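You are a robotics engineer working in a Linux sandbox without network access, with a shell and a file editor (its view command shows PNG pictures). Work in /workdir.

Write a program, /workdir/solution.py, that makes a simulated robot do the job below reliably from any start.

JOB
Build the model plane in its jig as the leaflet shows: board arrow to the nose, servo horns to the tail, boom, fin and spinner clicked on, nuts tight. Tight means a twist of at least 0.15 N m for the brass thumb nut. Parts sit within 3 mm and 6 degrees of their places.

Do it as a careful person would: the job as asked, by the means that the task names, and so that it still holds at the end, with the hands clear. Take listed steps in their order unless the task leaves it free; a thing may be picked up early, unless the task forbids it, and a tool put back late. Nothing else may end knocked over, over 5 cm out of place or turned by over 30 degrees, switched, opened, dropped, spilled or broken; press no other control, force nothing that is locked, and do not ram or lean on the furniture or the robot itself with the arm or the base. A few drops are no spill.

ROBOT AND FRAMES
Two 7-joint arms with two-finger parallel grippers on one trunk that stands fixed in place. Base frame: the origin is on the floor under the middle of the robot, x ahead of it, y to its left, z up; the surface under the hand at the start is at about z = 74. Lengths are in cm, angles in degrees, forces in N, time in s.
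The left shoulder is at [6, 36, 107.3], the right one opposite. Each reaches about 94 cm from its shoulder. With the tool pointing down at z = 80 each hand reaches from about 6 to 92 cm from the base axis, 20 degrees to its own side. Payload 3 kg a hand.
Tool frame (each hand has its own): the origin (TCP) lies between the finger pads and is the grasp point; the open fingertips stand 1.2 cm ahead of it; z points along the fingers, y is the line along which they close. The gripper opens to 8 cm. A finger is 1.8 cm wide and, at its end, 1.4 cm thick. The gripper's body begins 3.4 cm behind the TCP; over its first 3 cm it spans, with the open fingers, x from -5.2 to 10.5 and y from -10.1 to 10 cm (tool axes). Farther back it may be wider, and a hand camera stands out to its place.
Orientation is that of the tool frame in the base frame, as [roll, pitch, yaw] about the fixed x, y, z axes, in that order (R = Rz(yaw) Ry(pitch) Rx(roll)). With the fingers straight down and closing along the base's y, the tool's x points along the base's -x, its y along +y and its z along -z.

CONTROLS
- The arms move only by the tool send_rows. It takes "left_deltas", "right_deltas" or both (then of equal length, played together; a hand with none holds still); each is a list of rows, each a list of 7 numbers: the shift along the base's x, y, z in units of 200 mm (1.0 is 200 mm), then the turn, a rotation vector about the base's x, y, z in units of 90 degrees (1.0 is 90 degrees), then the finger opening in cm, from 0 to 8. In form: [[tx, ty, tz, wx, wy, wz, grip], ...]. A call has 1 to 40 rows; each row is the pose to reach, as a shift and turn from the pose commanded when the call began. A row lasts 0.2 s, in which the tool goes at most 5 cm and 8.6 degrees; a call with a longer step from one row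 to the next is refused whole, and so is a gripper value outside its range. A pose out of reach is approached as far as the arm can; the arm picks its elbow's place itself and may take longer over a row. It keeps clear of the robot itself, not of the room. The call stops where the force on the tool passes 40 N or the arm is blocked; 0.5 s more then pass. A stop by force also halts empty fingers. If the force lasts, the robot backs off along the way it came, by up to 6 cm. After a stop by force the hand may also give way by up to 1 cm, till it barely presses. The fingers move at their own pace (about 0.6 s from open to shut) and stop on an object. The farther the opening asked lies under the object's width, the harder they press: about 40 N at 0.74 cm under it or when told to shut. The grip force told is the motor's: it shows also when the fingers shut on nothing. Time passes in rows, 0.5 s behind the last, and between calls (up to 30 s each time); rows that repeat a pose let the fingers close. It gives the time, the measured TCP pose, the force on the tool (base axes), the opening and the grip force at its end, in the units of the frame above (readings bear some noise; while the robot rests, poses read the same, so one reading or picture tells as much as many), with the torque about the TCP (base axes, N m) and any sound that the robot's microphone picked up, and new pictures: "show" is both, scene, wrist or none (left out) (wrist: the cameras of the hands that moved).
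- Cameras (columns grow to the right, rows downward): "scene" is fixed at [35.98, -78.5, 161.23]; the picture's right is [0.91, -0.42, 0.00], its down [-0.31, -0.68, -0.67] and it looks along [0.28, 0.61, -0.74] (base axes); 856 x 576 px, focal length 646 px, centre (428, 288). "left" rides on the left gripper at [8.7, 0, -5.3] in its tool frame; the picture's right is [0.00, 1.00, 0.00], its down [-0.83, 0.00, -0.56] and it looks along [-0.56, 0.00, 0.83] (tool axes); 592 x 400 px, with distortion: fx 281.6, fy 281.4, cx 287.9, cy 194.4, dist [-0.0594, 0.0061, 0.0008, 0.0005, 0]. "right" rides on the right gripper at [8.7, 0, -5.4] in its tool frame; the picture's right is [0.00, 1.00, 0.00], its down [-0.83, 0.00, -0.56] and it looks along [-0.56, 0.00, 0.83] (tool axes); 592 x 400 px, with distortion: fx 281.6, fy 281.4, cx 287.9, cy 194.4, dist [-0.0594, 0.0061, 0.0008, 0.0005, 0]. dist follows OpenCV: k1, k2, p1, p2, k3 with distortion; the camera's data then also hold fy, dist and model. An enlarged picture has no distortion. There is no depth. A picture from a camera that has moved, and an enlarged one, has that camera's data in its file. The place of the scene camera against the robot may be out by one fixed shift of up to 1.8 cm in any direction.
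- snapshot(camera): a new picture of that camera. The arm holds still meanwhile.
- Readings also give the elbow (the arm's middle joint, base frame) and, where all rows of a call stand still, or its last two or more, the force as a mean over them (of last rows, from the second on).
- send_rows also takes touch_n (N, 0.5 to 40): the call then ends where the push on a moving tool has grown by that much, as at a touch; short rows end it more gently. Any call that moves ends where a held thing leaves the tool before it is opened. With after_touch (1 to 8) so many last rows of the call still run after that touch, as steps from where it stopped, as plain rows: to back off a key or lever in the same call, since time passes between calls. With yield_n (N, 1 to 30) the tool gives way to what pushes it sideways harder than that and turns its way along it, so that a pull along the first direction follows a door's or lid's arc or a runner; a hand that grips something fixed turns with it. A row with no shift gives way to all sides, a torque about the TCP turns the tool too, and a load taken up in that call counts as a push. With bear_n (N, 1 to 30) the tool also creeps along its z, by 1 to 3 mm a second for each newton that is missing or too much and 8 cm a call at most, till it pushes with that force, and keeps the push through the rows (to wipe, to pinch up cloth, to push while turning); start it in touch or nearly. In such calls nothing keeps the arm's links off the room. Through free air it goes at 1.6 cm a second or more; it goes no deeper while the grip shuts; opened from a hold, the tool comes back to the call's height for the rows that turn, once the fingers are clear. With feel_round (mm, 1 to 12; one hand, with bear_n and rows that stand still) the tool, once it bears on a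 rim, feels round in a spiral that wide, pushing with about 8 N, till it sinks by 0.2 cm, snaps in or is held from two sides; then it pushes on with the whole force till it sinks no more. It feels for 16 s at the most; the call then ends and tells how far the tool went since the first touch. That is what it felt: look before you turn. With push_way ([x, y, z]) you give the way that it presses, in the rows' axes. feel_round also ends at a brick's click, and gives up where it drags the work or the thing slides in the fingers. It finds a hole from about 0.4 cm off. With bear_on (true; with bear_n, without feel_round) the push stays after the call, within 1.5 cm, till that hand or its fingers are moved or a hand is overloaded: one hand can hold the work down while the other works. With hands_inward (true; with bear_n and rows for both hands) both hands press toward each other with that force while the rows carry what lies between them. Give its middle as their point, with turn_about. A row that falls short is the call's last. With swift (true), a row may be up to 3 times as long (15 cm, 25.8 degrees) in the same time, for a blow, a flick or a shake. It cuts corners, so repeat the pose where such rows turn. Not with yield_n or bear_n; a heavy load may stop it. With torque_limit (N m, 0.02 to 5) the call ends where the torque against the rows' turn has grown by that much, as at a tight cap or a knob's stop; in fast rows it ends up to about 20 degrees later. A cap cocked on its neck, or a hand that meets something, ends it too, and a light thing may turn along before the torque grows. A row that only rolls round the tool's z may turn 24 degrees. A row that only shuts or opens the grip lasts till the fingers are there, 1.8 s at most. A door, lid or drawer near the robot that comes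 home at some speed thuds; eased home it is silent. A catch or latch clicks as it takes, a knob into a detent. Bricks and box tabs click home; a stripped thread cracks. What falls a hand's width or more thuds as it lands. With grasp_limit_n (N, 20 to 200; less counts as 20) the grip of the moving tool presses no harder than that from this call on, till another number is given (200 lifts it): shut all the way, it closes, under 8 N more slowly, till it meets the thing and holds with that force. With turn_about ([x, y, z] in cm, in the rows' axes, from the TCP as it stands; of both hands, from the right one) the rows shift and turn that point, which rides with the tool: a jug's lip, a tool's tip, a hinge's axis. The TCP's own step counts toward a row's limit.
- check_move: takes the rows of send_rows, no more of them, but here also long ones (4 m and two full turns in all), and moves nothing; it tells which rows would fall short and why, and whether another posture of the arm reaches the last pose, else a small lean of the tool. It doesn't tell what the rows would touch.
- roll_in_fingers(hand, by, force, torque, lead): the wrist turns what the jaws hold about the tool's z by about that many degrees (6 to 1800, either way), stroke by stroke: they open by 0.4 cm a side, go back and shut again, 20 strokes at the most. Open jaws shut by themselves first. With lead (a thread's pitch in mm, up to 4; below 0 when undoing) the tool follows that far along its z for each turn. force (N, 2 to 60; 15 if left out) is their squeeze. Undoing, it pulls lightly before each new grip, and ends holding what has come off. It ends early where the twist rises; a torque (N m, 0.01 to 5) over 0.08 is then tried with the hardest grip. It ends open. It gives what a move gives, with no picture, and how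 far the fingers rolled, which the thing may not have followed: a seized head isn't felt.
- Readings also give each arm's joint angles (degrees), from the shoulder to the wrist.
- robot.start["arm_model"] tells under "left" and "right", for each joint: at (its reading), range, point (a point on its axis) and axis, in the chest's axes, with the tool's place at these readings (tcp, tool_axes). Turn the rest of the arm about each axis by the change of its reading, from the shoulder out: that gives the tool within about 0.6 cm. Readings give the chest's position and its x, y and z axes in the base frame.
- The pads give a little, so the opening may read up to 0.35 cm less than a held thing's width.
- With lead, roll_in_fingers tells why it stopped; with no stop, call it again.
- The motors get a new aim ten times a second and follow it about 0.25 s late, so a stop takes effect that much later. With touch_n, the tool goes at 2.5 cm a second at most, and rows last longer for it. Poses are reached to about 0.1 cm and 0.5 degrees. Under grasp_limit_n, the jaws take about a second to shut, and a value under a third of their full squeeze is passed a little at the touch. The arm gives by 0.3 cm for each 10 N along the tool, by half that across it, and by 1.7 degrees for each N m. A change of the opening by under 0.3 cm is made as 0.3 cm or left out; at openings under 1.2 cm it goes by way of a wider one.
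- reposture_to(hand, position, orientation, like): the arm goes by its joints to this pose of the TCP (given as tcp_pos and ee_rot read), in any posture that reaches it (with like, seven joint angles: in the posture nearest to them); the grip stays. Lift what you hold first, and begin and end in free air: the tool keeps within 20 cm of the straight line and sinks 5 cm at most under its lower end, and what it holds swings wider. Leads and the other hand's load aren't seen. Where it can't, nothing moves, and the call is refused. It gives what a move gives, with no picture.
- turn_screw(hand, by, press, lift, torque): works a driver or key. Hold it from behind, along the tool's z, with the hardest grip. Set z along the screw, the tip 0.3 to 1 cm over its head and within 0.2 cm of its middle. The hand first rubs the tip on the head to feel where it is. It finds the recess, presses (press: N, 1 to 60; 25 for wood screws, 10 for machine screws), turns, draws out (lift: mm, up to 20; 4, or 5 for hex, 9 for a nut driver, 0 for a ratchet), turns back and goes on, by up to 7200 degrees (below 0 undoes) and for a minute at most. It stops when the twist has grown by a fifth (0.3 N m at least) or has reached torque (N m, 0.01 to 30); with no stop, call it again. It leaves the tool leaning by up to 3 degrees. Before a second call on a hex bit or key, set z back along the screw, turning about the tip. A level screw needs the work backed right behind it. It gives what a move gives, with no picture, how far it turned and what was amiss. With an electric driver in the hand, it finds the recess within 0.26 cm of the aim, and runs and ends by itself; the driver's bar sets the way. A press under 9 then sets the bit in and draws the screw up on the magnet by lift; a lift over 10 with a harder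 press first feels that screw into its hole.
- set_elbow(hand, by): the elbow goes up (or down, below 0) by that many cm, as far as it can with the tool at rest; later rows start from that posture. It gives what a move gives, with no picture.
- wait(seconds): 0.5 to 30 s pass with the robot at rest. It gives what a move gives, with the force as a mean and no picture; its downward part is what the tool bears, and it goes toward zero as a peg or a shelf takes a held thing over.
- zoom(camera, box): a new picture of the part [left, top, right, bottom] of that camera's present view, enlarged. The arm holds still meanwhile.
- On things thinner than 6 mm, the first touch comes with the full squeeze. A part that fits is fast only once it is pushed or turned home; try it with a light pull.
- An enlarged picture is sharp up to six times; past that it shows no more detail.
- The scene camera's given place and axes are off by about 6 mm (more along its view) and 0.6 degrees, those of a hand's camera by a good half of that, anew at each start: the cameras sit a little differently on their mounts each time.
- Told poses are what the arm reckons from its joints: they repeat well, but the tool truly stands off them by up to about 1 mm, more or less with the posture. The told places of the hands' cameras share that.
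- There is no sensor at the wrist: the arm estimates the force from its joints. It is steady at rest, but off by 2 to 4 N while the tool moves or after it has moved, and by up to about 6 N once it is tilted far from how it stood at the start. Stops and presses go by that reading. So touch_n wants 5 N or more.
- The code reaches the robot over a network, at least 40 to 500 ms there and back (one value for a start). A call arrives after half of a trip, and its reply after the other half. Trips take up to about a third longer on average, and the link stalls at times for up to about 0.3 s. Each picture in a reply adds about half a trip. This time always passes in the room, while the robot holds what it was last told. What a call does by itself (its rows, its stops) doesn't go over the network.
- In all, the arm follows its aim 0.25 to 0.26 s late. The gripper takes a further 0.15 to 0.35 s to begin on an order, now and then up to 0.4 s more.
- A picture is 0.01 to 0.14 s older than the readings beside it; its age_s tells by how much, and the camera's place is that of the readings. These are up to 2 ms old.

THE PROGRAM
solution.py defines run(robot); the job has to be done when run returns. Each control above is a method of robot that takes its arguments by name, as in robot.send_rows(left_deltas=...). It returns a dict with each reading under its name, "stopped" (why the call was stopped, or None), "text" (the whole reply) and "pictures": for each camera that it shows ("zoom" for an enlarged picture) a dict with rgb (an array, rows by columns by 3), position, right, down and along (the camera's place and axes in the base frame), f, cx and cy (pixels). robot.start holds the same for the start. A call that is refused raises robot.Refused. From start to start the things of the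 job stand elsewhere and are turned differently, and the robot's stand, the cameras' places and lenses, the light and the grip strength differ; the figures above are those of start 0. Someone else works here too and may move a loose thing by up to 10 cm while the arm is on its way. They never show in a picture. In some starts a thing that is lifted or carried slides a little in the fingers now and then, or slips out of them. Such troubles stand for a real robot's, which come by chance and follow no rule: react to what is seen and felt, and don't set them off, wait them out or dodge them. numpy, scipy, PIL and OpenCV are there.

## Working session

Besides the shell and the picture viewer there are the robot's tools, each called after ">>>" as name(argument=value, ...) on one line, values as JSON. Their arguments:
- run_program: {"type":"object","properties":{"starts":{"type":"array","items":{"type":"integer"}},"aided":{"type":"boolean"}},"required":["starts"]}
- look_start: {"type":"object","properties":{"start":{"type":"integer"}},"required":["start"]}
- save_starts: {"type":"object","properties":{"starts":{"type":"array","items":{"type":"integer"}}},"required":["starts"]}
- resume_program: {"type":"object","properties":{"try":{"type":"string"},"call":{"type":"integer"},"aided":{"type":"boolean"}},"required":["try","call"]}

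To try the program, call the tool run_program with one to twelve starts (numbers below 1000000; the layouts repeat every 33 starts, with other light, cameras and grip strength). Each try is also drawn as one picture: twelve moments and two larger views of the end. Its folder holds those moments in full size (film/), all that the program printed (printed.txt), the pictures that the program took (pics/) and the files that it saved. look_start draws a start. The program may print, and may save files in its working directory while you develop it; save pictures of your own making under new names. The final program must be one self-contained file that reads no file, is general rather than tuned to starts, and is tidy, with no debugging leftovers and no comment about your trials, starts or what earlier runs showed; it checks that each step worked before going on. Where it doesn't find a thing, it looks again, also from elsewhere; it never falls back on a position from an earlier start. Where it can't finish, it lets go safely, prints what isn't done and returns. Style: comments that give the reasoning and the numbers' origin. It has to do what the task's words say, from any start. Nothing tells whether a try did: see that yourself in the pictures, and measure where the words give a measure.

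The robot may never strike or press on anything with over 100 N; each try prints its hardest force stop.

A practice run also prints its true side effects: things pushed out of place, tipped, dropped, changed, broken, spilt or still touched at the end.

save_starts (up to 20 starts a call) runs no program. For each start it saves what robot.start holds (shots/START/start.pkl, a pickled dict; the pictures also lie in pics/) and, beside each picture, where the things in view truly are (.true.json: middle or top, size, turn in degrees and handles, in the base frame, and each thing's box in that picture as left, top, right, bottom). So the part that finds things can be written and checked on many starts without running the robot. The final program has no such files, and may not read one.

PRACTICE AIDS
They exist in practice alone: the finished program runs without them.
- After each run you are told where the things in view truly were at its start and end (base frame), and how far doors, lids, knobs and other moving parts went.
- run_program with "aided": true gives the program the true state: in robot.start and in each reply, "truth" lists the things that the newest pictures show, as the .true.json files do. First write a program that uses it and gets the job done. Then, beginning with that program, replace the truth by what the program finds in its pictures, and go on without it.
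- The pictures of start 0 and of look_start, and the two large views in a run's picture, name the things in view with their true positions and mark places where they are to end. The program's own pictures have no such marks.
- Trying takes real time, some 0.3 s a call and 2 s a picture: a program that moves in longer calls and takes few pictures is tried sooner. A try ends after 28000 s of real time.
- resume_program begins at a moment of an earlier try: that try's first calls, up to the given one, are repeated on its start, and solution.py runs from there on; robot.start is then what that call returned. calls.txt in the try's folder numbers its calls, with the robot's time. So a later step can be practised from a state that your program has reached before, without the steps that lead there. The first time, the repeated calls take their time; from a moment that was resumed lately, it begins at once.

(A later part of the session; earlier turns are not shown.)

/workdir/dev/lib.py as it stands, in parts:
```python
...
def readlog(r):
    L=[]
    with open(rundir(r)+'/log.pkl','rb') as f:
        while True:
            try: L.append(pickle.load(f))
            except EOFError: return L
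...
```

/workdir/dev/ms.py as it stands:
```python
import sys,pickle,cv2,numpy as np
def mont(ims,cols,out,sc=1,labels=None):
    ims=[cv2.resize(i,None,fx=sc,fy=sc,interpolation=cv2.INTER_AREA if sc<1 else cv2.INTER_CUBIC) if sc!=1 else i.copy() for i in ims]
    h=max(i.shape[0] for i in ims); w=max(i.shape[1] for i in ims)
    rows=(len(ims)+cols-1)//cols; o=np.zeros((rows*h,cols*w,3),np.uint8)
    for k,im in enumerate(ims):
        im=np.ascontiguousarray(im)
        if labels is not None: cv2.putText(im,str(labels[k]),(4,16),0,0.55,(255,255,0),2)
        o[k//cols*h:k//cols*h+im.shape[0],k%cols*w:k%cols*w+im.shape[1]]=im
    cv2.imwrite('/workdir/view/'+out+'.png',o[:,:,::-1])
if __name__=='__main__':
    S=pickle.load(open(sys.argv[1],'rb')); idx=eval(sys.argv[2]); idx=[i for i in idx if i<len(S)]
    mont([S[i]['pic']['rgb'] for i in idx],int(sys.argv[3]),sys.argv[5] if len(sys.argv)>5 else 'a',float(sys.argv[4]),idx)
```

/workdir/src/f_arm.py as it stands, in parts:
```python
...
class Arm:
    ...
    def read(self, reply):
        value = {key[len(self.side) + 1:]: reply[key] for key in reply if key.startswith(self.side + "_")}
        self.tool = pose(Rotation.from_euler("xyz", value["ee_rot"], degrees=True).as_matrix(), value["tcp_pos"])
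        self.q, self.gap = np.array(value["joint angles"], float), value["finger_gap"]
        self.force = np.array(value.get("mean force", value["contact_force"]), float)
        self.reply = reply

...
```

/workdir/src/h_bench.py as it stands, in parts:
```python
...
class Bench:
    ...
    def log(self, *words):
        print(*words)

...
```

```bash
cd /workdir; cat src/b_kit.py src/d_kinds.py
```

```text
# ----------------------------------------------------------------------------------------------
# The kit.  All sizes were measured by fitting these shapes to enlarged pictures from several sides.
# The plane's frame has its origin on the table under the tray's middle, x to the nose, y to port.
# A part's own axes are the plane's when it is mounted; motor, propeller and spinner have z along the shaft.
# ----------------------------------------------------------------------------------------------

SIDES = (-1, 1)
FLOOR, PAD_TOP, SHAFT_Z = 6.85, 7.325, 8.75


def peg(x, y, r, z0, z1, paint="white"):
    return lathe(x, y, [(z0, r), (z1 - 0.15, r), (z1, r - 0.1)], paint, 16)


def disc(z0, z1, r, chamfer, paint):
    return lathe(0, 0, [(z0, r - chamfer), (z0 + chamfer, r), (z1 - chamfer, r), (z1, r - chamfer)], paint)


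def pocket(x, y, a, b, top):
    """Four walls with a lead-in, round an opening of half sizes a and b."""
    walls = []
    for k in range(4):
        near, wide = (a, b + 0.27) if k % 2 == 0 else (b, a)
        section = ((near, FLOOR), (near + 0.27, FLOOR), (near + 0.27, top), (near + 0.12, top), (near, top - 0.19))
        walls.append(Solid(apply(shift(x, y) @ turn(Z, 90 * k), [(u, v, z) for v in (-wide, wide) for u, z in section]),
                           "white"))
    return walls


def fuselage_shape():
    solids = [box(-12.9, 12.9, -4.4, 4.4, 6.58, FLOOR, "white", traced=False),
              box(-17.4, -13, -1.2, 1.2, 6.58, PAD_TOP, "white"),
              box(13, 16, -2.3, 2.3, 6.58, FLOOR, "white"),
              box(14.83, 15.76, -0.69, 0.69, FLOOR, 7.32, "white"),
              box(12.7, 13, -2.0, 2.0, 9.13, 9.95, "white"),
              *pocket(-10.4, 0, 1.15, 2.05, 7.45), *pocket(9.2, 0, 3.15, 1.55, 7.65)]
    for s in SIDES:
        solids += [box(-13, 13, s * 4.22, s * 4.5, 6.58, 9.13, "white"),
                   box(s * 12.72, s * 13, -4.22, 4.22, 6.58, 9.13, "white"),
                   box(0.31, 5.5, s * 4.5, s * 6.5, 6.58, PAD_TOP, "white"),
                   box(12.7, 13.96, s * 2.0, s * 2.3, FLOOR, 9.95, "white"),
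                   box(13.58, 13.96, s * 1.49, s * 2.0, FLOOR, 9.95, "white"),
                   peg(1.8, s * 1.8, 0.2, FLOOR, 9.255), peg(-1.8, s * 1.8, 0.2, FLOOR, 9.255),
                   peg(1.6, s * 5.5, 0.3, PAD_TOP, 9.3), peg(4.0, s * 5.5, 0.29, PAD_TOP, 12.16),
                   peg(-15.21 + s, 0, 0.3, PAD_TOP, 8.95), *pocket(-5.8, s * 1.7, 1.45, 0.71, 7.85)]
    return Shape(solids, step=0.12)


def jig_shape():
    solids = [box(-30, 14, -3, 3, 0, 0.75, "wood"), box(-0.8, 2.2, -14.6, 14.6, 0, 0.74, "wood"),
              box(-29.4, -28.2, -1.6, 1.6, 0.75, 7.3, "wood"), box(-16, -14.8, -1.2, 1.2, 0.75, 6.58, "wood")]
    for s in SIDES:
        solids += [box(-0.8, 2.2, s * 13.4, s * 14.6, 0.74, 7.3, "wood"),
                   box(s * 11.6, s * 12.8, -5.2, 5.2, 0.75, 6.58, "wood")]
        for t in SIDES:
            solids += [box(s * 11.6, s * 12.8, t * 4.5, t * 5.2, 6.58, 7.66, "wood"),
                       box(s * 12.8, s * 13.6, t * 2.8, t * 4.2, 5.2, 7.66, "wood")]
    return Shape(solids, step=0.2)


def through(places, top, r):
    """Both mouths of holes that go right through."""
    return [hole(x, y, z, r, up=up) for x, y in places for z, up in ((top, 1), (0, -1))]


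def sheet(root, tip, z0, z1, frame=None):
    """A cardboard panel and its black leading edge, from (trailing x, leading x, span) at root and tip."""
    (t0, l0, y0), (t1, l1, y1) = root, tip
    along = unit([l1 - l0, y1 - y0])
    inward = 0.78 * np.sign(y1 - y0) * np.array([-along[1], along[0]])
    strip = [(l0, y0), (l1, y1), tuple(np.array([l1, y1]) + inward), (l0 - 0.78 / abs(along[1]), y0)]
    marks = [mark(strip, z, "black", frame, up) for z, up in ((z1, 1), (z0, -1))]
    return slab([(t0, y0), (l0, y0), (l1, y1), (t1, y1)], z0, z1, "card", frame), marks


def wing_shape(s, paint):
    panel, marks = sheet((-6.2, 2.65, s * 0.9), (-5.68, -0.87, s * 13.55), 0, 0.3)
    tip = [(-5.77, s * 11.22), (-1.17, s * 11.22), (-1.8, s * 13.55), (-5.68, s * 13.55)]
    return Shape([box(-2.4, 2.4, -0.9, 0.9, 0, 3.0, "grey"), panel],
                 marks + [mark(tip, 0.3, paint)] + through([(-1.2, 0), (1.2, 0)], 3.0, 0.34), step=0.12)


def tailplane_shape():
    (a, marks_a), (b, marks_b) = (sheet((-2.61, 2.66, s * 0.8), (-2.61, 0.27, s * 7.61), 0, 0.3) for s in SIDES)
    return Shape([box(-2.2, 2.2, -0.8, 0.8, 0, 1.2, "grey"), a, b],
                 marks_a + marks_b + through([(-1.2, 0), (1.2, 0)], 1.2, 0.3), step=0.1)


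def fin_shape():
    panel, marks = sheet((-2.2, 2.22, 1.4), (-3.0, -0.76, 8.0), -0.15, 0.15, turn(X, 90))
    return Shape([box(-2.2, 2.2, -0.9, 0.9, 0, 1.4, "grey"), panel],
                 marks + [hole(s * 1.2, 0, 0, 0.3, up=-1) for s in SIDES])


def boom_shape():
    return Shape([box(-2, 2, -1, 1, 0, 2, "orange"), box(-11.42, -2, -0.7, 0.7, 0, 1.4, "orange"),
                  box(-15.8, -11.42, -1, 1, 0, 1.4, "orange")]
                 + [peg(-13.6 + 1.2 * s, 0, 0.25, 1.4, 3.8, "orange") for s in SIDES],
                 through([(-1, 0), (1, 0)], 2, 0.34), step=0.1)


def board_shape():
    arrow = [(-0.18, -0.3), (0.92, -0.3), (0.92, -0.9), (2.32, 0), (0.92, 0.9), (0.92, 0.3), (-0.18, 0.3)]
    return Shape([box(-2.5, 2.5, -2.5, 2.5, 0, 0.16, "mint"), box(-1.7, -0.5, -0.6, 0.6, 0.16, 0.28, "black")]
                 + [box(-1.1, 1.1, s * 2.0, s * 2.5, 0.16, 1.1, "black") for s in SIDES],
                 [mark(arrow, 0.16, "red")] + through([(1.8 * s, 1.8 * t) for s in SIDES for t in SIDES], 0.16, 0.255))


def servo_shape():
    return Shape([box(-1.4, 1.4, -0.65, 0.65, 0, 2.6, "slate"), box(-1.95, 1.95, -0.64, 0.64, 1.85, 2.05, "slate"),
                  lathe(-0.7, 0, [(2.6, 0.62), (3.0, 0.62)], "slate"), lathe(0.1, 0, [(2.6, 0.3), (2.9, 0.3)], "slate"),
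                  lathe(-0.7, 0, [(3.0, 0.45), (3.58, 0.45)], "white"), box(-2.48, -0.7, -0.28, 0.28, 3.36, 3.55, "white")],
                 [mark(rectangle(-1, 1, 0.6, 1.5), s * 0.65, "white", turn(X, 90), s) for s in SIDES], step=0.06)


def motor_shape():
    return Shape([box(-1.9, 1.9, -1.9, 1.9, 0, 0.4, "black"), lathe(0, 0, [(0.4, 1.4), (2.82, 1.4), (3.0, 1.2)], "red"),
                  lathe(0, 0, [(3.0, 0.6), (3.35, 0.6)], "steel"), peg(0, 0, 0.25, 3.35, 5.48, "steel")])


def propeller_shape():
    # Stations along a blade: radius, half chord, and how far the twist lifts one edge.
    stations = [(0.65, 0.4, 0.18), (1.6, 0.6, 0.27), (2.8, 0.82, 0.34), (4.0, 0.85, 0.29), (5.3, 0.74, 0.21),
                (6.5, 0.55, 0.13), (7.1, 0.39, 0.07), (7.58, 0.1, 0.02)]
    solids = [lathe(0, 0, [(0, 0.75), (1, 0.75)], "black")]
    for s in SIDES:
        solids += [Solid([(s * x, s * e * w, 0.52 + e * lift + t) for x, w, lift in pair for e in SIDES
                          for t in (-0.03, 0.03)], "yellow" if pair[0][0] > 6 else "black")
                   for pair in zip(stations, stations[1:])]
    return Shape(solids, through([(0, 0)], 1, 0.29))


def spinner_shape():
    profile = [(0, 1.1), (1.16, 1.1), (1.7, 1.01), (2.2, 0.8), (2.6, 0.52), (2.8, 0.28), (2.88, 0.05)]
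    return Shape([lathe(0, 0, profile, "white")], [hole(0, 0, 0, 0.29, up=-1)], step=0.05)


def nut_shape():
    return Shape([disc(0.35, 1.3, 1.2, 0.05, "brass"), lathe(0, 0, [(0, 0.7), (0.35, 0.7)], "brass")],
                 through([(0, 0)], 1.3, 0.387), step=0.05)


def spacer_shape():
    return Shape([disc(0, 1.3, 0.6, 0.05, "blue")], through([(0, 0)], 1.3, 0.286), step=0.04)


def battery_shape():
    return Shape([box(-3.1, 3.1, -1.5, 1.5, 0, 2.2, "yellow", 0.25)],
                 [mark(rectangle(-2.22, 2.22, -1.11, 1.11), 2.2, "label")])


def receiver_shape():
    return Shape([box(-1.1, 1.1, -2, 2, 0, 1.8, "purple", 0.15)])


def bridge_shape():
    return Shape([box(-1.3, 1.3, -6.7, 6.7, 0, 0.79, "orange")], through([(0, -5.5), (0, 5.5)], 0.79, 0.36))


FUSELAGE, JIG = fuselage_shape(), jig_shape()
SIDEWAYS = turn(Z, 90) @ turn(X, 90)
# The leaflet is an A3 sheet that leans back by 32 degrees on a stand; its origin is the middle of its foot.
LEAFLET = Shape([slab([(0, 0), (15.74, 25.19), (18.5, 0)], -21, 21, "white", SIDEWAYS)], step=0.3)
# What may stand on the next bench, which begins 55 cm ahead of the tray's middle.
NEXT_BENCH = Shape([box(58, 80, -40, 45, 0, 7, "blue"), box(58, 80, 15, 45, 7, 28, "blue")], step=1.0)


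# ----------------------------------------------------------------------------------------------
# The parts: how each can lie, where it can be held, and where it goes.
# ----------------------------------------------------------------------------------------------

def spins(count):
    return [turn(Z, 360 * k / count) for k in range(count)]


def site(axis, x, y, z, cost=0.0):
    """Two opposite faces (or lines, on a round body) for the pads: those of this box across that axis.
    The cost marks a poorer hold, such as one far from where the part is pushed home."""
    return axis, np.array([x, y, z], float), cost


class Kind:
    """`rests` are the ways it lies on the table as turns about x and y, the `usual` first ones being those of a
    part that was laid out rather than dropped.  `alike` are the turns that leave it looking the same."""

    def __init__(self, name, shape, keys, rests, sites, alike=1, usual=1, halves=(0,)):
        self.name, self.shape, self.keys, self.sites, self.usual = name, shape, keys.split(), sites, usual
        self.alike, self.round, self.halves = spins(alike), alike > 4, halves
        # Cardboard buckles under the jaws' full force; 20 N is the least that they can be limited to.
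        self.squeeze = 20 if any(solid.paint == "card" for solid in shape.solids) else 200
        turns = [turn(X, a) @ turn(Y, b) for a, b in rests]
        self.rests = [shift(0, 0, -apply(R, shape.points)[:, 2].min()) @ R for R in turns]

    def same(self, A, B, cm, degrees):
        """Whether two poses of it agree that well."""
        slant = np.degrees(np.arccos(np.clip(A[:3, 2] @ B[:3, 2], -1, 1)))
        return np.linalg.norm(apply(A, self.shape.middle) - apply(B, self.shape.middle)) < cm \
            and (slant if self.round else min(angle_between(A @ S, B) for S in self.alike)) < degrees

    def nearest(self, T, to):
        """Of the poses that look like T, the one that is turned most like `to`."""
        return min((T @ S for S in self.alike), key=lambda A: angle_between(A, to))

    def levelled(self, T):
        """The same pose, but of a round part on its side with its y axis level."""
        if self.round and abs(T[2, 2]) < 0.7:
            return T @ turn(Z, np.degrees(np.arctan2(-T[2, 1], -T[2, 0])))
        return T

    def grounded(self, T, z):
        """The pose raised or lowered to rest on the level z."""
        return shift(0, 0, z - apply(T, self.shape.points)[:, 2].min()) @ T

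    def settled(self, T, z):
        """The pose that it rocks to, about its lowest edge, when let go on the level z."""
        ups = np.array([S[:3, :3] @ rest[2, :3] for rest in self.rests for S in self.alike]) @ T[:3, :3].T
        edge = min(apply(T, self.shape.points), key=lambda point: point[2])
        rock = pose(rotation(np.cross(ups[ups[:, 2].argmax()], Z)), edge) @ shift(*-edge)
        return self.levelled(self.grounded(rock @ T, z))

    @cached_property
    def grips(self):
        """Half a turn brings a round part's grips onto those with the fingers swapped."""
        grips = []
        for site, sign in itertools.product(self.sites, SIDES[self.round:]):
            y, z, x = np.roll(np.eye(3), -site[0], 0)
            square = pose(np.c_[sign * x, sign * y, z], site[1].mean(1))
            grips += [Grip(self.shape, site, square @ turn(Y, angle)) for angle in range(0, 360, 10)]
        return grips

    def pinches(self, up):
        """Grips from about `up` (in its own frame), along its faces and at any slant that the jaws can make good;
        the squarest come first."""
        skews = (0,) if self.round and abs(up[2]) > 0.7 else range(-45, 46, 15)
        slants = [(turn(Z, skew) @ turn(X, roll) @ turn(Y, pitch), (skew / 25) ** 2 + (roll / 15) ** 2 + (pitch / 50) ** 2)
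                  for skew, roll, pitch in itertools.product(skews, range(-20, 21, 10), range(-30, 51, 10))]
        found = []
        for site, sign in itertools.product(self.sites, SIDES[self.round:]):
            y = sign * np.eye(3)[site[0]]
            if abs(y @ up) < 0.25:
                x = unit(np.cross(up, y))
                room = max(np.abs(x) @ np.ptp(site[1], axis=1) - 1.2, 0)
                for along in np.linspace(-room / 2, room / 2, 1 + int(np.ceil(room / 1.5))):
                    square = pose(np.c_[x, y, np.cross(x, y)], site[1].mean(1) + along * x)
                    found += [(cost + site[2] / 3 + abs(along) / 8, site, square @ slant) for slant, cost in slants]
        return (Grip(self.shape, site, T) for _, site, T in sorted(found, key=lambda f: f[0]))

    @cached_property
    def patterns(self):
        """For each rest, by the first of the key paints that shows in it."""
        return [[next(p for p in (Pattern(self.shape, rest, key, side=side) for key in self.keys) if p.shows)
                 for side in self.halves] for rest in self.rests]


UP, OVER, LEFT, RIGHT, FRONT, BACK = (0, 0), (180, 0), (90, 0), (-90, 0), (0, 90), (0, -90)

SERVO = Kind("servo", servo_shape(), "white", [UP, LEFT, RIGHT],
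             [site(1, (-1.4, 1.4), (-0.65, 0.65), (0, 2.6)), site(0, (-1.95, 1.95), (-0.64, 0.64), (1.85, 2.05), 1)])
RECEIVER = Kind("receiver", receiver_shape(), "purple", [UP, LEFT, FRONT],
                [site(1, (-0.95, 0.95), (-2, 2), (0.15, 1.65)), site(0, (-1.1, 1.1), (-1.85, 1.85), (0.15, 1.65))], 2)
BATTERY = Kind("battery", battery_shape(), "yellow", [UP, OVER, LEFT],
               [site(1, (-2.85, 2.85), (-1.5, 1.5), (0.25, 1.95)), site(0, (-3.1, 3.1), (-1.25, 1.25), (0.25, 1.95), 1)], 2)
SPACER = Kind("spacer", spacer_shape(), "blue", [UP, FRONT], [site(1, (0, 0), (-0.6, 0.6), (0.05, 1.25))], 24)
BOARD = Kind("board", board_shape(), "mint", [UP, OVER],
             [site(1, (-1.1, 1.1), (-2.5, 2.5), (0, 1.1)),
              *[site(0, (-1.1, 1.1), (y - 0.25, y + 0.25), (0.16, 1.1), 2) for y in (-2.25, 2.25)]])
BOOM = Kind("boom", boom_shape(), "orange", [UP, LEFT, RIGHT],
            [site(1, (-2, 2), (-1, 1), (0, 2)), site(2, (-2, 2), (-1, 1), (0, 2), 2),
             *[site(axis, (x - 2.3, x + 2.3), (-0.7, 0.7), (0, 1.4), 1) for axis in (1, 2) for x in (-4.4, -9)],
             site(1, (-15.8, -11.4), (-1, 1), (0, 1.4), 2), site(0, (-15.05, -12.15), (0, 0), (1.4, 3.65), 2)], usual=3)
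TAILPLANE = Kind("tailplane", tailplane_shape(), "card", [UP, OVER],
                 [site(1, (-2.2, 2.2), (-0.8, 0.8), (0.3, 1.2)), site(0, (-2.2, 2.2), (-0.8, 0.8), (0.3, 1.2), 0.5)],
                 halves=SIDES)
FIN = Kind("fin", fin_shape(), "card", [(96.4, 0), (-96.4, 0), UP],
           [site(0, (-2.2, 2.2), (-0.9, 0.9), (0, 1.4)), site(1, (-2.2, 2.2), (-0.9, 0.9), (0, 1.4)),
            site(2, (-2.2, 2.2), (-0.9, -0.3), (0, 1.4), 2), site(2, (-2.2, 2.2), (0.3, 0.9), (0, 1.4), 2)], usual=2)
WINGS = [Kind(f"{paint}-tipped wing", wing_shape(s, paint), paint + " card", [UP, (180 + 12 * s, 0)],
              [site(1, (-2.4, 2.4), (-0.9, 0.9), (0.3, 3)), site(0, (-2.4, 2.4), (-0.9, 0.9), (0.3, 3), 0.3)])
         for s, paint in ((1, "red"), (-1, "green"))]
BRIDGE = Kind("bridge", bridge_shape(), "orange", [UP],
              [site(0, (-1.3, 1.3), (y - 2, y + 2), (0, 0.79), abs(y) / 3) for y in (0, 4.7)], 2)
NUT = Kind("thumb nut", nut_shape(), "brass", [UP, OVER, FRONT], [site(1, (0, 0), (-1.2, 1.2), (0.4, 1.25))], 24)
MOTOR = Kind("motor", motor_shape(), "red", [UP, (0, 101.7)], [site(1, (0, 0), (-1.4, 1.4), (0.4, 2.82))], 4)
PROPELLER = Kind("propeller", propeller_shape(), "black", [UP], [site(1, (0, 0), (-0.75, 0.75), (0, 1))], 2)
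SPINNER = Kind("spinner", spinner_shape(), "white", [(0, 97), UP], [site(1, (0, 0), (-1.1, 1.1), (0, 1.16))], 24, usual=2)

# Large and distinct parts are looked for first, so that their pixels can't be taken for a smaller one's.
KIT = [*WINGS, TAILPLANE, FIN, BOOM, BRIDGE, BATTERY, PROPELLER, MOTOR, BOARD, RECEIVER, *[NUT] * 2, *[SPACER] * 4,
       *[SERVO] * 2, SPINNER]


class Part:
    """One piece of the kit.  T is its pose (None while unknown), `in_hand` its pose in the tool that holds it.
    `pushes` counts how often it was let go in its place without being home."""

    def __init__(self, kind):
        self.kind, self.shape = kind, kind.shape
        self.T, self.in_hand, self.last_seen, self.pushes, self.mounted = None, None, None, 0, False

    def lose(self, near):
        self.T, self.in_hand, self.last_seen, self.pushes = None, None, near, 0


class Step:
    """One part's place, as a pose in the frame of what it goes on: an earlier step's part, or else the fuselage.

    It comes in against `out` (in that frame) and is guided over the last `lead` cm.  `fix` is how it is made fast.
    What goes on `level` doesn't drop the last of the way by itself.
    """

    def __init__(self, kind, place, lead, on=None, out=Z, fix=None):
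        self.kind, self.place, self.lead, self.on, self.out, self.fix = kind, place, lead, on, np.array(out), fix
        self.part, self.level = None, on is not None and on.kind is MOTOR


def leaflet_steps():
    """The steps in the leaflet's order.  Heights are sums of the parts' own; leads are those of pegs and pockets."""
    boom = Step(BOOM, shift(-15.21, 0, PAD_TOP), 1.63, fix="click")
    motor = Step(MOTOR, shift(13.09, 0, SHAFT_Z) @ turn(Y, 90), 3.1)
    return [*[Step(SERVO, shift(-5.8, 1.7 * s, FLOOR), 1.0) for s in SIDES],
            Step(RECEIVER, shift(-10.4, 0, FLOOR), 0.6), Step(BATTERY, shift(9.2, 0, FLOOR), 0.8),
            *[Step(SPACER, shift(1.8 * s, 1.8 * t, FLOOR), 2.4) for s in SIDES for t in SIDES],
            Step(BOARD, shift(0, 0, FLOOR + 1.3), 1.1), boom,
            Step(TAILPLANE, shift(-13.6, 0, 1.4), 2.4, boom), Step(FIN, shift(-13.6, 0, 2.6), 1.2, boom, fix="click"),
            *[Step(wing, shift(2.8, 5.5 * s, PAD_TOP), 4.84) for wing, s in zip(WINGS, (1, -1))],
            Step(BRIDGE, shift(4.0, 0, PAD_TOP + 3.0), 1.84),
            *[Step(NUT, shift(4.0, 5.5 * s, PAD_TOP + 3.79), 1.05, fix="thread") for s in SIDES], motor,
            Step(PROPELLER, shift(0, 0, 3.35), 2.13, motor), Step(SPINNER, shift(0, 0, 4.35), 1.13, motor, fix="click")]
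```

```bash
cd /workdir; cat dev/rec.py dev/s3.py dev/s6.py dev/tail.py dev/lg2.sh dev/build.py; cat dev/lib.py | head -80
```

```text
import pickle as _pk, time as _tm, traceback as _tb
np.set_printoptions(precision=2, suppress=True, linewidth=200)
def _pack(o):
    o = dict(o)
    if o.get("pictures"):
        o["pictures"] = {k: {**v, "rgb": cv2.imencode(".png", np.ascontiguousarray(v["rgb"]))[1].tobytes()} for k, v in o["pictures"].items()}
    return o
class Recorder:
    """dev only: keeps every call and reply"""
    def __init__(self, robot):
        self._r, self.start, self.Refused = robot, robot.start, robot.Refused
        self._f = open("log.pkl", "wb"); self.n = 0
        self.note("start", _pack(robot.start))
    def note(self, *a):
        _pk.dump(a, self._f); self._f.flush()
    def __getattr__(self, name):
        def call(**kw):
            try: o = getattr(self._r, name)(**kw)
            except self.Refused as e:
                self.note("refused", name, kw, str(e)); print("REFUSED", name, str(e)[:200]); raise
            self.n += 1; self.t = o.get("t") or self.__dict__.get("t")
            self.note("call", name, kw, _pack(o))
            return o
        return call
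def guarded(f):
    def run(robot):
        robot = Recorder(robot); t0 = _tm.time()
        try: f(robot)
        except Exception:
            _tb.print_exc(limit=-3)
        print(robot.n, "calls, sim %.0f s, real %.0f s" % (getattr(robot, "t", 0) or 0, _tm.time() - t0))
    return run

import warnings; warnings.filterwarnings('ignore',message='Gimbal')
def show(T): return np.r_[T[:3,3],Rotation.from_matrix(T[:3,:3]).as_euler('xyz',degrees=True)]
def describe(m):
    t=lambda T:'%+.0f'%(np.degrees(np.arccos(np.clip(-T[2,2],-1,1)))*(1 if T[2,0]>=0 else -1))
    if isinstance(m,Push): return f"{m.arm.side[0]} c{m.cost:.1f} {m.side.astype(int)} {m.numbers.round(1)}"
    return f"{m.arm.side[0]} c{m.cost:.1f} w{m.grip.width:.1f}+{m.opening-m.grip.width:.1f}/{m.release-m.grip.width:.1f} {t(m.source@m.hold)}>{t(m.goal@m.hold)} h{m.hold[:3,3]}"+(' short' if m.put.short else '')+(f" by {(m.goal-m.source)[:2,3]}" if isinstance(m,Drag) else '')
def state_of(b):
    return dict(plane=b.plane, leaflet=b.leaflet, cams=[(a.camera.error, a.camera.cast) for a in b.arms], parts=[p.T for p in b.parts],
                mounted=[p.mounted for p in b.parts], arms=[(a.aim, a.opening, 0) for a in b.arms], pushes=[p.pushes for p in b.parts], seen=[p.last_seen for p in b.parts], n=b.robot.n)
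def harness(b):
    f = open("log.txt", "w"); states = []
    def log(*w): f.write("%d " % b.robot.n + " ".join(map(str, w)) + "\n"); f.flush()
    def checkpoint():
        states.append(state_of(b)); _pk.dump(states, open("states.pkl", "wb"))
        if len(states) == 1: _pk.dump(states[0], open("state.pkl", "wb"))
    b.log, b.checkpoint = log, checkpoint
def restore(b, S):
    b.plane, b.leaflet = S["plane"], S["leaflet"]
    for a, (e, c), (aim, op, ck) in zip(b.arms, S["cams"], S["arms"]): a.camera.error, a.camera.cast, a.aim, a.opening = e, c, aim, op
    for p, T, m in zip(b.parts, S["parts"], S["mounted"]): p.T, p.mounted = T, m
    for p, k, s in zip(b.parts, S.get("pushes", []), S.get("seen", [])): p.pushes, p.last_seen = k, s
def said(arm): return " / ".join(arm.reply["text"].split("chest axes")[1].split("\n")[1:])[:420]
def resumed(robot, blob):
    import base64, zlib
    start, S = _pk.loads(zlib.decompress(base64.b64decode(blob)))
    robot._f.seek(0); robot._f.truncate(); robot.note("start", start)
    for _ in range(S["n"]): robot.note("call", "old", {}, {})
    robot.n = S["n"]
    robot.start = {**start, "pictures": {k: {**v, "rgb": cv2.imdecode(np.frombuffer(v["rgb"], np.uint8), 1)} for k, v in start["pictures"].items()}}
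    b = Job(robot); harness(b); restore(b, S); o = robot.wait(seconds=0.5)
    for a in b.arms: a.read(o)
    b.checkpoint(); return b

@guarded
def run(robot):
    job = Job(robot); harness(job)
    try:
        job.take_stock(); job.checkpoint()
        job.build()
    except (Trouble, Failure) as reason:
        print(f"The job can't be finished: {reason}.")
    finally:
        job.finish()

@guarded
def run(robot):
    job = Job(robot); harness(job)
    rng = np.random.default_rng(int(abs(robot.start["left_tcp_pos"][0]) * 1000)); dropped = set(); real = job.insert
    def insert(step, move):
        if step not in dropped and rng.random() < 0.45:
            dropped.add(step); arm, part = move.arm, step.part
            job.travel(arm, *move.above, part=part)
            if rng.random() < 0.65:
                for _ in range(10):
                    T = shift(*rng.uniform((-7, -7, 0.5), (7, 7, 5))) @ arm.aim
                    q = arm.chain.posture(T)[0]
                    if q is not None and job.way(arm, T, q, part): job.travel(arm, T, q, part); break
            job.log("  DROP", step.kind.name, apply(inv(job.plane), arm.tool[:3, 3]))
            arm.jaws(arm.gap + 1.2); robot.wait(seconds=1.5)
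            raise Trouble("dropped on purpose")
        dropped.add(step); real(step, move)
    job.insert = insert; adv = job.advance
    def advance(step, mounting, waiting=()):
        try: adv(step, mounting, waiting)
        except Failure as reason:
            if waiting: raise
            print("FAILED", reason); job.log("  FAILED", reason)
            if step.part.T is None: step.part.T = job.target(step)[0]
            step.part.mounted = True; job.checkpoint()
    job.advance = advance
    try:
        job.take_stock(); job.checkpoint()
        job.build()
    except (Trouble, Failure) as reason:
        print(f"The job can't be finished: {reason}.")
    finally:
        job.finish()


def run(robot):
    job = Job(robot)
    try:
        job.take_stock()
        job.build()
    except (Trouble, Failure) as reason:
        print(f"The job can't be finished: {reason}.")
    finally:
        job.finish()
#!/bin/bash
# compact log: run [from [to]]
awk -v a=${2:-0} -v b=${3:-99999} '$1>=a && $1<=b' runs/$1*/log.txt | grep -E "DROP|aloft|TROUBLE|FAILED|blocked| (mount|move|push|drag|stick|rake) |  seat" | sed -E 's/ +/ /g; s/([0-9]\.[0-9]{2})[0-9]+/\1/g; s/; the commanded.*//' | cut -c1-${W:-130}
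import sys,glob
s=''.join(open(f).read() for f in sorted(glob.glob('/workdir/src/*.py')))
if len(sys.argv)>1:
    s='import os; os.environ["OPENBLAS_NUM_THREADS"]="1"\n'+s+open('/workdir/dev/rec.py').read()+''.join(open('/workdir/dev/'+a).read() for a in sys.argv[1:])
compile(s,'solution.py','exec'); open('/workdir/solution.py','w').write(s); print(len(s.splitlines()),'lines')
import os; os.environ["OPENBLAS_NUM_THREADS"]="1"
import warnings; warnings.filterwarnings('ignore',message='Gimbal')
import sys,pickle,json,glob,time
sys.path.insert(0,'/workdir/dev')
for _f in sorted(glob.glob('/workdir/src/*.py')): exec(compile(open(_f).read(),_f,'exec'))
from ms import mont
np.set_printoptions(precision=2,suppress=True,linewidth=190)
def show(T): return np.r_[T[:3,3],Rotation.from_matrix(T[:3,:3]).as_euler('xyz',degrees=True)]
def tp(o,s): return pose(Rotation.from_euler('xyz',o[s+'_ee_rot'],degrees=True).as_matrix(),o[s+'_tcp_pos'])
def overlay(p,items,sc=1,others=(),sig=1.3):
    im=cv2.resize(p.rgb,None,fx=sc,fy=sc,interpolation=cv2.INTER_CUBIC)
    for sh,T in items:
        t=Trace(p,sh,T,3*sig,[(a,b) for a,b in list(items)+list(others) if a is not sh or b is not T],most=1500)
        if not len(t.at): continue
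        su=t.support(inv(p.T)@T,sig)
        for uv,s in zip(t.uv,su):
            u,v=((uv+.5)*sc-.5).round().astype(int); im[v,u]=(0,255,0) if s>.4 else (255,0,0); im[v,min(u+1,im.shape[1]-1)]=im[v,u]
    return im
def unpack(o):
    o=dict(o)
    if o.get('pictures'): o['pictures']={k:{**v,'rgb':cv2.imdecode(np.frombuffer(v['rgb'],np.uint8),1)} for k,v in o['pictures'].items()}
    return o
def rundir(r):
    return r if os.path.isdir(r) else sorted(glob.glob(f'/workdir/runs/{r}'))[-1]
def readlog(r):
    L=[]
    with open(rundir(r)+'/log.pkl','rb') as f:
        while True:
            try: L.append(pickle.load(f))
            except EOFError: return L
class Fake:
    class Refused(Exception): pass
    def __init__(s,st): s.start=st
def survey_of(r,count=14):
    L=readlog(r); st=unpack(L[0][1]); b=Bench(Fake(st)); first=[Picture(st['pictures'][a.side],a.camera,fingers(a.tool,8)) for a in b.arms]; P=[]
    for e in L[1:]:
        if e[0]!='call': continue
        o=unpack(e[3])
        if 'left_tcp_pos' in o:
            for a in b.arms: a.read(o); a.aim=a.tool
        elif e[1]=='snapshot':
            a=b.arms[e[2]['camera']=='right']; P.append(Picture(o['pictures'][a.side],a.camera,fingers(a.tool,a.gap)))
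            if len(P)==2 and P[0].camera is not P[1].camera: first,P=P,[]
            if len(P)==count: break
    return b,first,P
def bench_of(r):
    d=rundir(r)
    with open(d+'/log.pkl','rb') as f: st=unpack(pickle.load(f)[1])
    S=pickle.load(open(d+'/state.pkl','rb')); b=(Job if 'Job' in globals() else Planner)(Fake(st))
    b.plane,b.leaflet=S['plane'],S['leaflet']
    for a,(e,c) in zip(b.arms,S['cams']):
        a.camera.error,a.camera.cast=e,c; a.aim=a.tool=a.parking; a.q=a.chain.posture(a.parking)[0]
    for p,T in zip(b.parts,S['parts']): p.T=None if T is None else p.kind.grounded(T,b.plane[2,3])
    return b
class Log:
    """a run's calls; at(n) puts the bench's arms as they were after call n and gives that call's picture"""
    def __init__(s,r):
        s.d=rundir(r); L=readlog(r); s.calls=[e for e in L if e[0]=='call']; s.states=pickle.load(open(s.d+'/states.pkl','rb'))
        s.b=Job(Fake(unpack(L[0][1]))); s.b.log=lambda *a:None
    def state(s,n):
        S=[S for S in s.states if S['n']<=n][-1]; b=s.b; b.plane,b.leaflet=S['plane'],S['leaflet']
        for a,(e,c) in zip(b.arms,S['cams']): a.camera.error,a.camera.cast=e,c
        for p,T,m in zip(b.parts,S['parts'],S['mounted']): p.T,p.mounted=T,m
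        return b
    def at(s,n):
        o=next(e[3] for e in s.calls[n-1::-1] if 'left_tcp_pos' in e[3])
        for a in s.b.arms: a.read(o); a.aim=a.tool
        e=s.calls[n-1]; s.arm=s.b.arms[(e[2].get('camera') or e[2].get('hand') or ('left' if 'left_deltas' in e[2] else 'right'))=='right']
        if e[3].get('pictures'): return Picture(list(unpack(e[3])['pictures'].values())[0],s.arm.camera,fingers(s.arm.tool,s.arm.gap))
```

```bash
cd /workdir; for r in 035_start*; do :; done; for r in runs/035_start*; do echo "$r $(grep -c TROUBLE $r/log.txt) $(tail -n 3 $r/printed.txt | tr '\n' ' ' | cut -c1-200)"; done; grep -h TROUBLE runs/035_start*/log.txt | cut -c1-120 | sed 's/^[0-9 .]*//' | sort | uniq -c | sort -rn
```

```text
runs/035_start110 0 REFUSED reposture_to it found no way there; nothing moved The plane is built. 603 calls, sim 1187 s, real 1552 s 
runs/035_start75 2 fin: it isn't where it was The plane is built. 706 calls, sim 1433 s, real 1785 s 
runs/035_start76 4 REFUSED reposture_to it found no way there; nothing moved The plane is built. 721 calls, sim 1440 s, real 1858 s 
runs/035_start78 2 spinner: stopped in row 7 (right hand): the held thing left the tool; the commanded pose is now the measured one The plane is built. 694 calls, sim 1533 s, real 1879 s 
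runs/035_start79 3 thumb nut: stopped (left hand): the held thing left the tool; the commanded pose is now the measured one The plane is built. 728 calls, sim 1581 s, real 1898 s 
runs/035_start80 2 REFUSED reposture_to it found no way there; nothing moved The plane is built. 729 calls, sim 1486 s, real 1871 s 
runs/035_start81 2 propeller: it isn't where it was The plane is built. 678 calls, sim 1308 s, real 1689 s 
runs/035_start82 5 The job can't be finished: the tailplane wasn't found. Not mounted: tailplane, fin, red-tipped wing, green-tipped wing, bridge, thumb nut, thumb nut, motor, propeller, spinner. 654 calls, sim 1091 s, 
runs/035_start83 4 REFUSED reposture_to it found no way there; nothing moved The plane is built. 772 calls, sim 1491 s, real 1876 s 
runs/035_start84 2 propeller: stopped (left hand): the held thing left the tool; the commanded pose is now the measured one The plane is built. 647 calls, sim 1494 s, real 1784 s 
runs/035_start85 14 The job can't be finished: the propeller gave trouble time after time. Not mounted: propeller, spinner. 1426 calls, sim 2610 s, real 2654 s 
runs/035_start86 1 REFUSED reposture_to it found no way there; nothing moved The plane is built. 723 calls, sim 1658 s, real 2012 s 
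     27 TROUBLE it isn't where it was
      4 TROUBLE stopped (left hand): the held thing left the tool; the commanded pose is now the measured one
      2 TROUBLE the hand touched something 3.0 cm early
      2 TROUBLE stopped in row 7 (right hand): the held thing left the tool; the commanded pose is now the measured one
      2 TROUBLE stopped in row 4 (left hand): the held thing left the tool; the commanded pose is now the measured one
      2 TROUBLE it has moved a little
      1 TROUBLE stopped (right hand): the held thing left the tool; the commanded pose is now the measured one
      1 TROUBLE it doesn't show in the fingers as it should
```

```bash
cd /workdir; cat > dev/k14.py <<'E'
exec(open('/workdir/dev/lib.py').read())
for d in sorted(glob.glob('runs/03[456]_*')):
    calls=[e for e in readlog(d) if e[0]=='call']
    lines=[l.split(' ',1) for l in open(d+'/log.txt') if l[0].isdigit()]
    g={'left':None,'right':None}
    for n,e in enumerate(calls,1):
        if 'left_tcp_pos' not in e[3]: continue
        kw=e[2]; s=kw.get('hand') or ('left' if 'left_deltas' in kw else 'right'); gap=e[3][s+'_finger_gap']
        if 'grasp_limit_n' in kw: g[s]=gap; continue
        if e[1]=='roll_in_fingers' or e[1]=='send_rows' and kw[s+'_deltas'][-1][6]>0: g[s]=None
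        if g[s] is not None and abs(gap-g[s])>0.08:
            what=[t for k,t in lines if int(k)<n and not t.startswith(' ')][-1][:34]
            print(d[5:],n,e[1],'bear' if 'bear_n' in kw else '',g[s],'->',gap,what.strip(),'|',(e[3]['stopped'] or '')[-90:-40]); g[s]=gap
E
python dev/k14.py 2>&1 | grep -v "left the tool" | head -70
```

```text
034_start68 391 send_rows  4.26 -> 4.35 fin mount l c2.5 w4.4+1.2/0.7 +46> | 
034_start74 353 send_rows  2.97 -> 2.86 motor drag r c7.9 w3.4+0.6/0.6 +28 | 
035_start76 153 send_rows  3.09 -> 0.0 battery move r c2.2 w6.2+1.2/0.7 + | 
035_start80 457 send_rows  4.26 -> 4.35 fin mount l c4.6 w4.4+0.6/0.7 +46> | 
035_start82 83 reposture_to  2.91 -> 0.0 receiver mount l c1.2 w4.0+1.2/0.7 | 
035_start84 415 send_rows  4.26 -> 4.35 fin mount l c2.6 w4.4+1.2/0.7 +46> | 
035_start86 279 send_rows  2.06 -> 1.98 boom drag l c7.9 w3.4+0.6/0.6 +22> | 
035_start86 417 send_rows  4.27 -> 4.35 fin mount l c2.5 w4.4+1.2/0.7 +46> | 
036_start102 601 send_rows  1.04 -> 1.12 spacer mount l c1.4 w1.2+1.2/0.2 + | 
036_start102 602 reposture_to  1.12 -> 1.04 spacer mount l c1.4 w1.2+1.2/0.2 + | 
036_start102 1037 send_rows  4.59 -> 4.46 red-tipped wing mount l c2.3 w4.8+ | 
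036_start103 295 reposture_to  2.14 -> 0.0 battery move r c5.4 w6.2+0.6/0.7 - | 
036_start103 905 send_rows  4.63 -> 4.55 red-tipped wing mount r c0.4 w4.8+ | 
036_start103 912 send_rows  4.55 -> 4.63 red-tipped wing mount r c0.4 w4.8+ |  as was asked; the commanded pose now lies on the 
036_start103 1621 send_rows  2.29 -> 2.18 thumb nut mount l c1.0 w2.4+1.2/0. | 
036_start103 1662 send_rows  2.29 -> 2.21 thumb nut mount r c1.0 w2.4+1.2/0. | at 40 N (the readings are from after the stop); th
036_start103 1690 send_rows  2.25 -> 2.14 thumb nut mount r c1.0 w2.4+1.2/0. | 
036_start103 2009 send_rows  2.3 -> 2.2 thumb nut mount r c1.0 w2.4+1.2/0. | 
036_start103 2108 send_rows  2.29 -> 2.14 thumb nut mount r c1.0 w2.4+1.2/0. |  as was asked; the commanded pose now lies on the 
036_start88 477 reposture_to  0.96 -> 0.0 tailplane mount l c0.5 w1.6+1.2/0. | 
036_start88 810 reposture_to  2.7 -> 1.04 motor mount r c1.7 w2.8+1.2/0.7 +5 | 
036_start88 811 reposture_to  1.04 -> 0.44 motor mount r c1.7 w2.8+1.2/0.7 +5 | 
036_start99 587 send_rows  4.25 -> 4.34 fin mount l c2.5 w4.4+1.2/0.7 +46> | 
```

```bash
cd /workdir; W=120 dev/lg2.sh 036_start103 | grep -v "aloft" | awk 'NR<=140'
```

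```text
30 servo mount l c1.2 w1.3+1.2/0.2 +0>-0 h[-0. 0. 2.3]
42 DROP servo [-5.78 -1.69 11.17]
44 TROUBLE dropped on purpose
58 servo mount r c2.9 w1.3+0.6/0.2 +17>-10 h[0.2 0. 2.46]
77 seat 0.68/804 [ 0.05 0. -0.04] [ 0.42 -0.08 -0.34]
77 servo mount l c1.2 w1.3+1.2/0.2 +0>-0 h[-0. 0. 2.3]
98 seat 0.63/862 [ 0.02 0.01 -0.06] [0. 1.06 0.26]
98 receiver move l c3.2 w4.0+0.6/0.7 -0>-0 h[-1.07 0. 1.4 ]
116 receiver mount l c0.8 w4.0+1.2/0.7 +0>-0 h[0. 0. 2.]
128 DROP receiver [-10.41 -0.01 10.54]
130 TROUBLE dropped on purpose
144 receiver mount l c0.8 w4.0+0.7/0.7 -0>-0 h[0. 0. 2.]
156 seat 0.85/264 [ 0.01 0.05 -0.05] [ 0.62 0.75 -0.31]
156 battery mount l c0.8 w3.0+1.2/0.7 -0>-0 h[0. 0. 2.2]
169 DROP battery [ 9.22 0. 10.93]
171 TROUBLE dropped on purpose
186 battery move l c1.4 w3.0+1.2/0.7 -0>+0 h[ 0. 0. -0.2]
202 battery move r c4.2 w6.2+1.2/0.7 -30>+60 h[0. 1.53 0.52]
220 battery move l c5.4 w6.2+0.6/0.7 -40>+50 h[0. 1.31 1.87]
239 battery mount l c0.8 w3.0+1.2/0.7 +0>-0 h[0. 0. 2.2]
253 TROUBLE it doesn't show in the fingers as it should
265 battery move l c4.2 w6.2+1.2/0.7 -30>+60 h[0. 1.53 0.52]
282 battery move r c5.4 w6.2+0.6/0.7 -40>+50 h[0. 1.31 1.87]
294 TROUBLE stopped (right hand): the held thing left the tool
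300 battery mount l c0.8 w3.0+1.2/0.7 +0>-0 h[0. 0. 2.2]
320 seat 0.91/795 [-0.03 0.04 0.03] [0.3 0.17 0.35]
320 spacer mount l c3.3 w1.2+0.6/0.2 -10>-10 h[-0.24 0. 1.67]
333 DROP spacer [-2. -1.71 12.01]
335 TROUBLE dropped on purpose
349 boom stick l c3.8 w2.0+1.2/0.7 +30>+30 h[-15.43 0. 1.67]
370 boom stick r c3.4 w2.0+1.2/0.7 +30>+30 h[-13.74 0. 1.67]
392 FAILED the spacer lies where no hand can take it
392 spacer mount r c1.4 w1.2+1.2/0.2 -0>+0 h[-0.3 0. 1.55]
414 seat 0.80/467 [-0.01 -0.04 0.04] [-0.15 -0.19 -1.78]
414 spacer mount l c2.6 w1.2+1.2/0.2 +20>+20 h[0.82 0. 1.64]
430 DROP spacer [ 4.82 -4.66 15.87]
432 TROUBLE dropped on purpose
446 spacer move l c1.6 w1.2+0.6/0.7 +10>+10 h[-0.94 0. 0.82]
462 spacer move l c3.9 w1.2+0.6/0.7 +50>-26 h[-1. 0. 1.39]
479 spacer mount l c2.6 w1.2+1.2/0.2 +20>+20 h[0.82 0. 1.64]
500 seat 0.71/443 [ 0.02 -0.03 0.07] [ 0.15 -0.14 -0.06]
500 spacer drag l c6.7 w1.4+0.6/0.6 +14>+14 h[0.22 0.22 1.89] by [ 0. 13.]
522 spacer mount l c0.2 w1.2+1.2/0.7 -0>-0 h[-0. 0. 1.4]
542 seat 0.80/429 [ 0.02 0.04 -0.01] [ 0.1 -0.06 -0.45]
542 board mount r c1.6 w5.0+1.2/0.2 -0>+0 h[-0.4 0. 1.4]
561 DROP board [ 3.97 -4.56 14.56]
563 TROUBLE dropped on purpose
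661 FAILED the board wasn't found
661 spinner drag r c6.5 w2.4+0.6/0.6 +41>+41 h[-0.99 -0.12 0.66] by [ 0. -6.]
681 boom mount l c0.6 w2.0+1.2/0.7 +10>+10 h[-0.09 0. 1.52]
697 DROP boom [-12.23 -1.75 15.24]
699 TROUBLE dropped on purpose
712 boom move l c2.7 w2.9+1.2/0.7 -20>-20 h[-13.6 0.01 3.65]
730 boom mount l c0.5 w2.0+1.2/0.7 +10>+10 h[-0.09 0. 1.52]
755 seat 0.84/438 [-0.09 -0.01 -0.1 ] [-0.26 0.5 0.1 ]
755 tailplane mount l c2.5 w1.6+1.2/0.7 -30>-30 h[0.16 0. 1.87]
772 DROP tailplane [-24.3 5.34 16.9 ]
774 TROUBLE dropped on purpose
825 tailplane mount l c1.2 w4.4+1.2/0.7 +28>-10 h[0. 0.03 1.55]
847 seat 0.76/1013 [-0.01 -0.09 0.07] [-1.38 -0.79 -0.54]
847 fin move r c0.2 w4.4+1.2/0.7 -6>-6 h[0. 0.5 0.7]
868 fin mount l c4.3 w4.4+1.2/0.2 +46>-50 h[0. 1.36 1.32]
893 seat 0.77/584 [-0.05 0.09 0.1 ] [-1.12 -0.15 0.4 ]
893 red-tipped wing mount r c0.4 w4.8+1.2/0.7 +0>+0 h[0. 0.17 2.25]
917 seat 0.73/565 [ 0.11 0.27 -0.28] [ 0.37 -0.32 0.49]
917 green-tipped wing mount l c0.4 w4.8+1.2/0.7 -0>+0 h[ 0. -0.17 2.25]
941 seat 0.24/670 [-0.08 -0.08 1.46] [5.83 1.18 0.38]
941 TROUBLE it doesn't show in its place
957 green-tipped wing mount r c0.7 w4.8+1.2/0.7 -8>+10 h[ 0. -0.1 2.26]
979 seat 0.40/715 [ 0.21 -0.29 2.18] [ 6.35 -3.05 1.84]
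979 green-tipped wing mount r c0.8 w1.8+0.7/0.7 +0>+0 h[0. 0. 3.2]
985 TROUBLE the hand touched something 2.4 cm early
993 green-tipped wing mount r c0.8 w1.8+0.7/0.7 +0>+0 h[0. 0. 3.2]
999 TROUBLE the hand touched something 2.4 cm early
1007 green-tipped wing mount r c0.8 w1.8+0.7/0.7 +0>+0 h[0. 0. 3.2]
1013 TROUBLE the hand touched something 2.4 cm early
1021 green-tipped wing mount r c0.8 w1.8+0.7/0.7 +0>+0 h[0. 0. 3.2]
1027 TROUBLE the hand touched something 2.4 cm early
1035 green-tipped wing mount r c0.8 w1.8+0.7/0.7 +0>+0 h[0. 0. 3.2]
1041 TROUBLE the hand touched something 2.4 cm early
1049 green-tipped wing mount r c0.8 w1.8+0.7/0.7 +0>+0 h[0. 0. 3.2]
1055 TROUBLE the hand touched something 2.4 cm early
1063 green-tipped wing mount r c0.8 w1.8+0.7/0.7 +0>+0 h[0. 0. 3.2]
1069 TROUBLE the hand touched something 2.4 cm early
1077 green-tipped wing mount r c0.8 w1.8+0.7/0.7 +0>+0 h[0. 0. 3.2]
1083 TROUBLE the hand touched something 2.3 cm early
1091 green-tipped wing mount r c0.8 w1.8+0.7/0.7 +0>+0 h[0. 0. 3.2]
1097 TROUBLE the hand touched something 2.3 cm early
1105 green-tipped wing mount r c0.8 w1.8+0.7/0.7 +0>+0 h[0. 0. 3.2]
1111 TROUBLE the hand touched something 2.4 cm early
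1119 green-tipped wing mount r c0.8 w1.8+0.7/0.7 +0>+0 h[0. 0. 3.2]
1125 TROUBLE the hand touched something 2.4 cm early
1133 green-tipped wing mount r c0.8 w1.8+0.7/0.7 +0>+0 h[0. 0. 3.2]
1139 TROUBLE the hand touched something 2.4 cm early
1147 green-tipped wing mount r c0.8 w1.8+0.7/0.7 +0>+0 h[0. 0. 3.2]
1153 TROUBLE the hand touched something 2.4 cm early
1161 green-tipped wing mount r c0.8 w1.8+0.7/0.7 +0>+0 h[0. 0. 3.2]
1167 TROUBLE the hand touched something 2.4 cm early
1168 FAILED the green-tipped wing gave trouble time after time
1175 bridge mount l c3.4 w2.6+0.6/0.7 +20>+20 h[0. 1.48 1.56]
1207 TROUBLE it doesn't go in
1220 bridge mount l c2.2 w2.6+1.2/0.7 +20>+20 h[0. 1.5 1.61]
1251 TROUBLE it doesn't go in
1264 bridge mount l c3.0 w2.6+0.6/0.7 -10>-10 h[ 0. -1.55 1.48]
1296 TROUBLE it doesn't go in
1308 bridge mount l c3.0 w2.6+0.6/0.7 -10>-10 h[ 0. -1.55 1.48]
1340 TROUBLE it doesn't go in
1345 TROUBLE outside no free way for the left arm
1350 bridge mount l c1.4 w2.6+1.2/0.7 +10>+10 h[ 0. -0.2 1.51]
1377 TROUBLE it doesn't show in the fingers as it should
1389 bridge mount l c1.4 w2.6+1.2/0.7 +10>+10 h[ 0. -0.2 1.51]
1410 TROUBLE it doesn't show in the fingers as it should
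1422 bridge move l c1.4 w2.6+1.2/0.7 -10>-10 h[ 0. -0.2 1.51]
1441 bridge mount r c0.5 w2.6+1.2/0.7 -0>-0 h[ 0. -0. 1.39]
1474 TROUBLE it doesn't go in
1477 TROUBLE outside stopped in row 28 (right hand): the held thing left the tool
1483 bridge push r c0.9 [ 0 -1 0] [105.3 19.5 1.7 -2. 0.2 -0.2 4.7]
1485 TROUBLE the right arm refused reposture_to: it found no way there; nothing moved
1485 bridge push r c0.9 [ 0 -1 0] [101.3 19.6 1.7 -1.1 0.2 -0.2 4.8]
1487 TROUBLE the right arm refused reposture_to: it found no way there; nothing moved
1487 bridge push r c0.9 [ 0 -1 0] [100.4 26.6 0.2 -3.5 0.2 -0.1 4.9]
1487 TROUBLE the right arm refused reposture_to: it found no way there; nothing moved
1487 bridge push r c0.9 [0 1 0] [-72.4 -27. -0.8 1.8 0.2 -0. 4.7]
1488 TROUBLE the right arm refused reposture_to: it found no way there; nothing moved
1488 bridge push r c1.1 [ 0 -1 0] [100.1 24.3 -6.7 4. 0.2 -0.1 5. ]
1502 bridge push r c0.9 [ 0 -1 0] [99.8 19.4 0.1 -0.8 0.2 -0.1 4.9]
1519 bridge drag r c6.6 w6.6+0.6/0.6 +20>+20 h[ 0.49 -0.91 1.58] by [9.19 9.19]
1540 bridge mount r c0.5 w2.6+1.2/0.7 +0>-0 h[ 0. -0. 1.39]
1571 TROUBLE it doesn't go in
1576 TROUBLE outside no free way for the right arm
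1576 FAILED the bridge gave trouble time after time
1576 thumb nut mount r c2.7 w2.4+0.6/0.2 -0>+0 h[-0. 0. 1.65]
1590 DROP thumb nut [ 3.97 -5.25 15.58]
1592 TROUBLE dropped on purpose
1605 thumb nut mount l c1.0 w2.4+1.2/0.2 +9>-0 h[-0. 0. 1.3]
1631 TROUBLE it doesn't go in
1642 thumb nut mount r c1.0 w2.4+1.2/0.2 -0>+0 h[-0. 0. 1.4]
1668 TROUBLE it doesn't go in
1679 thumb nut mount r c1.0 w2.4+1.2/0.2 -0>+0 h[-0. 0. 1.4]
1705 TROUBLE it doesn't go in
```

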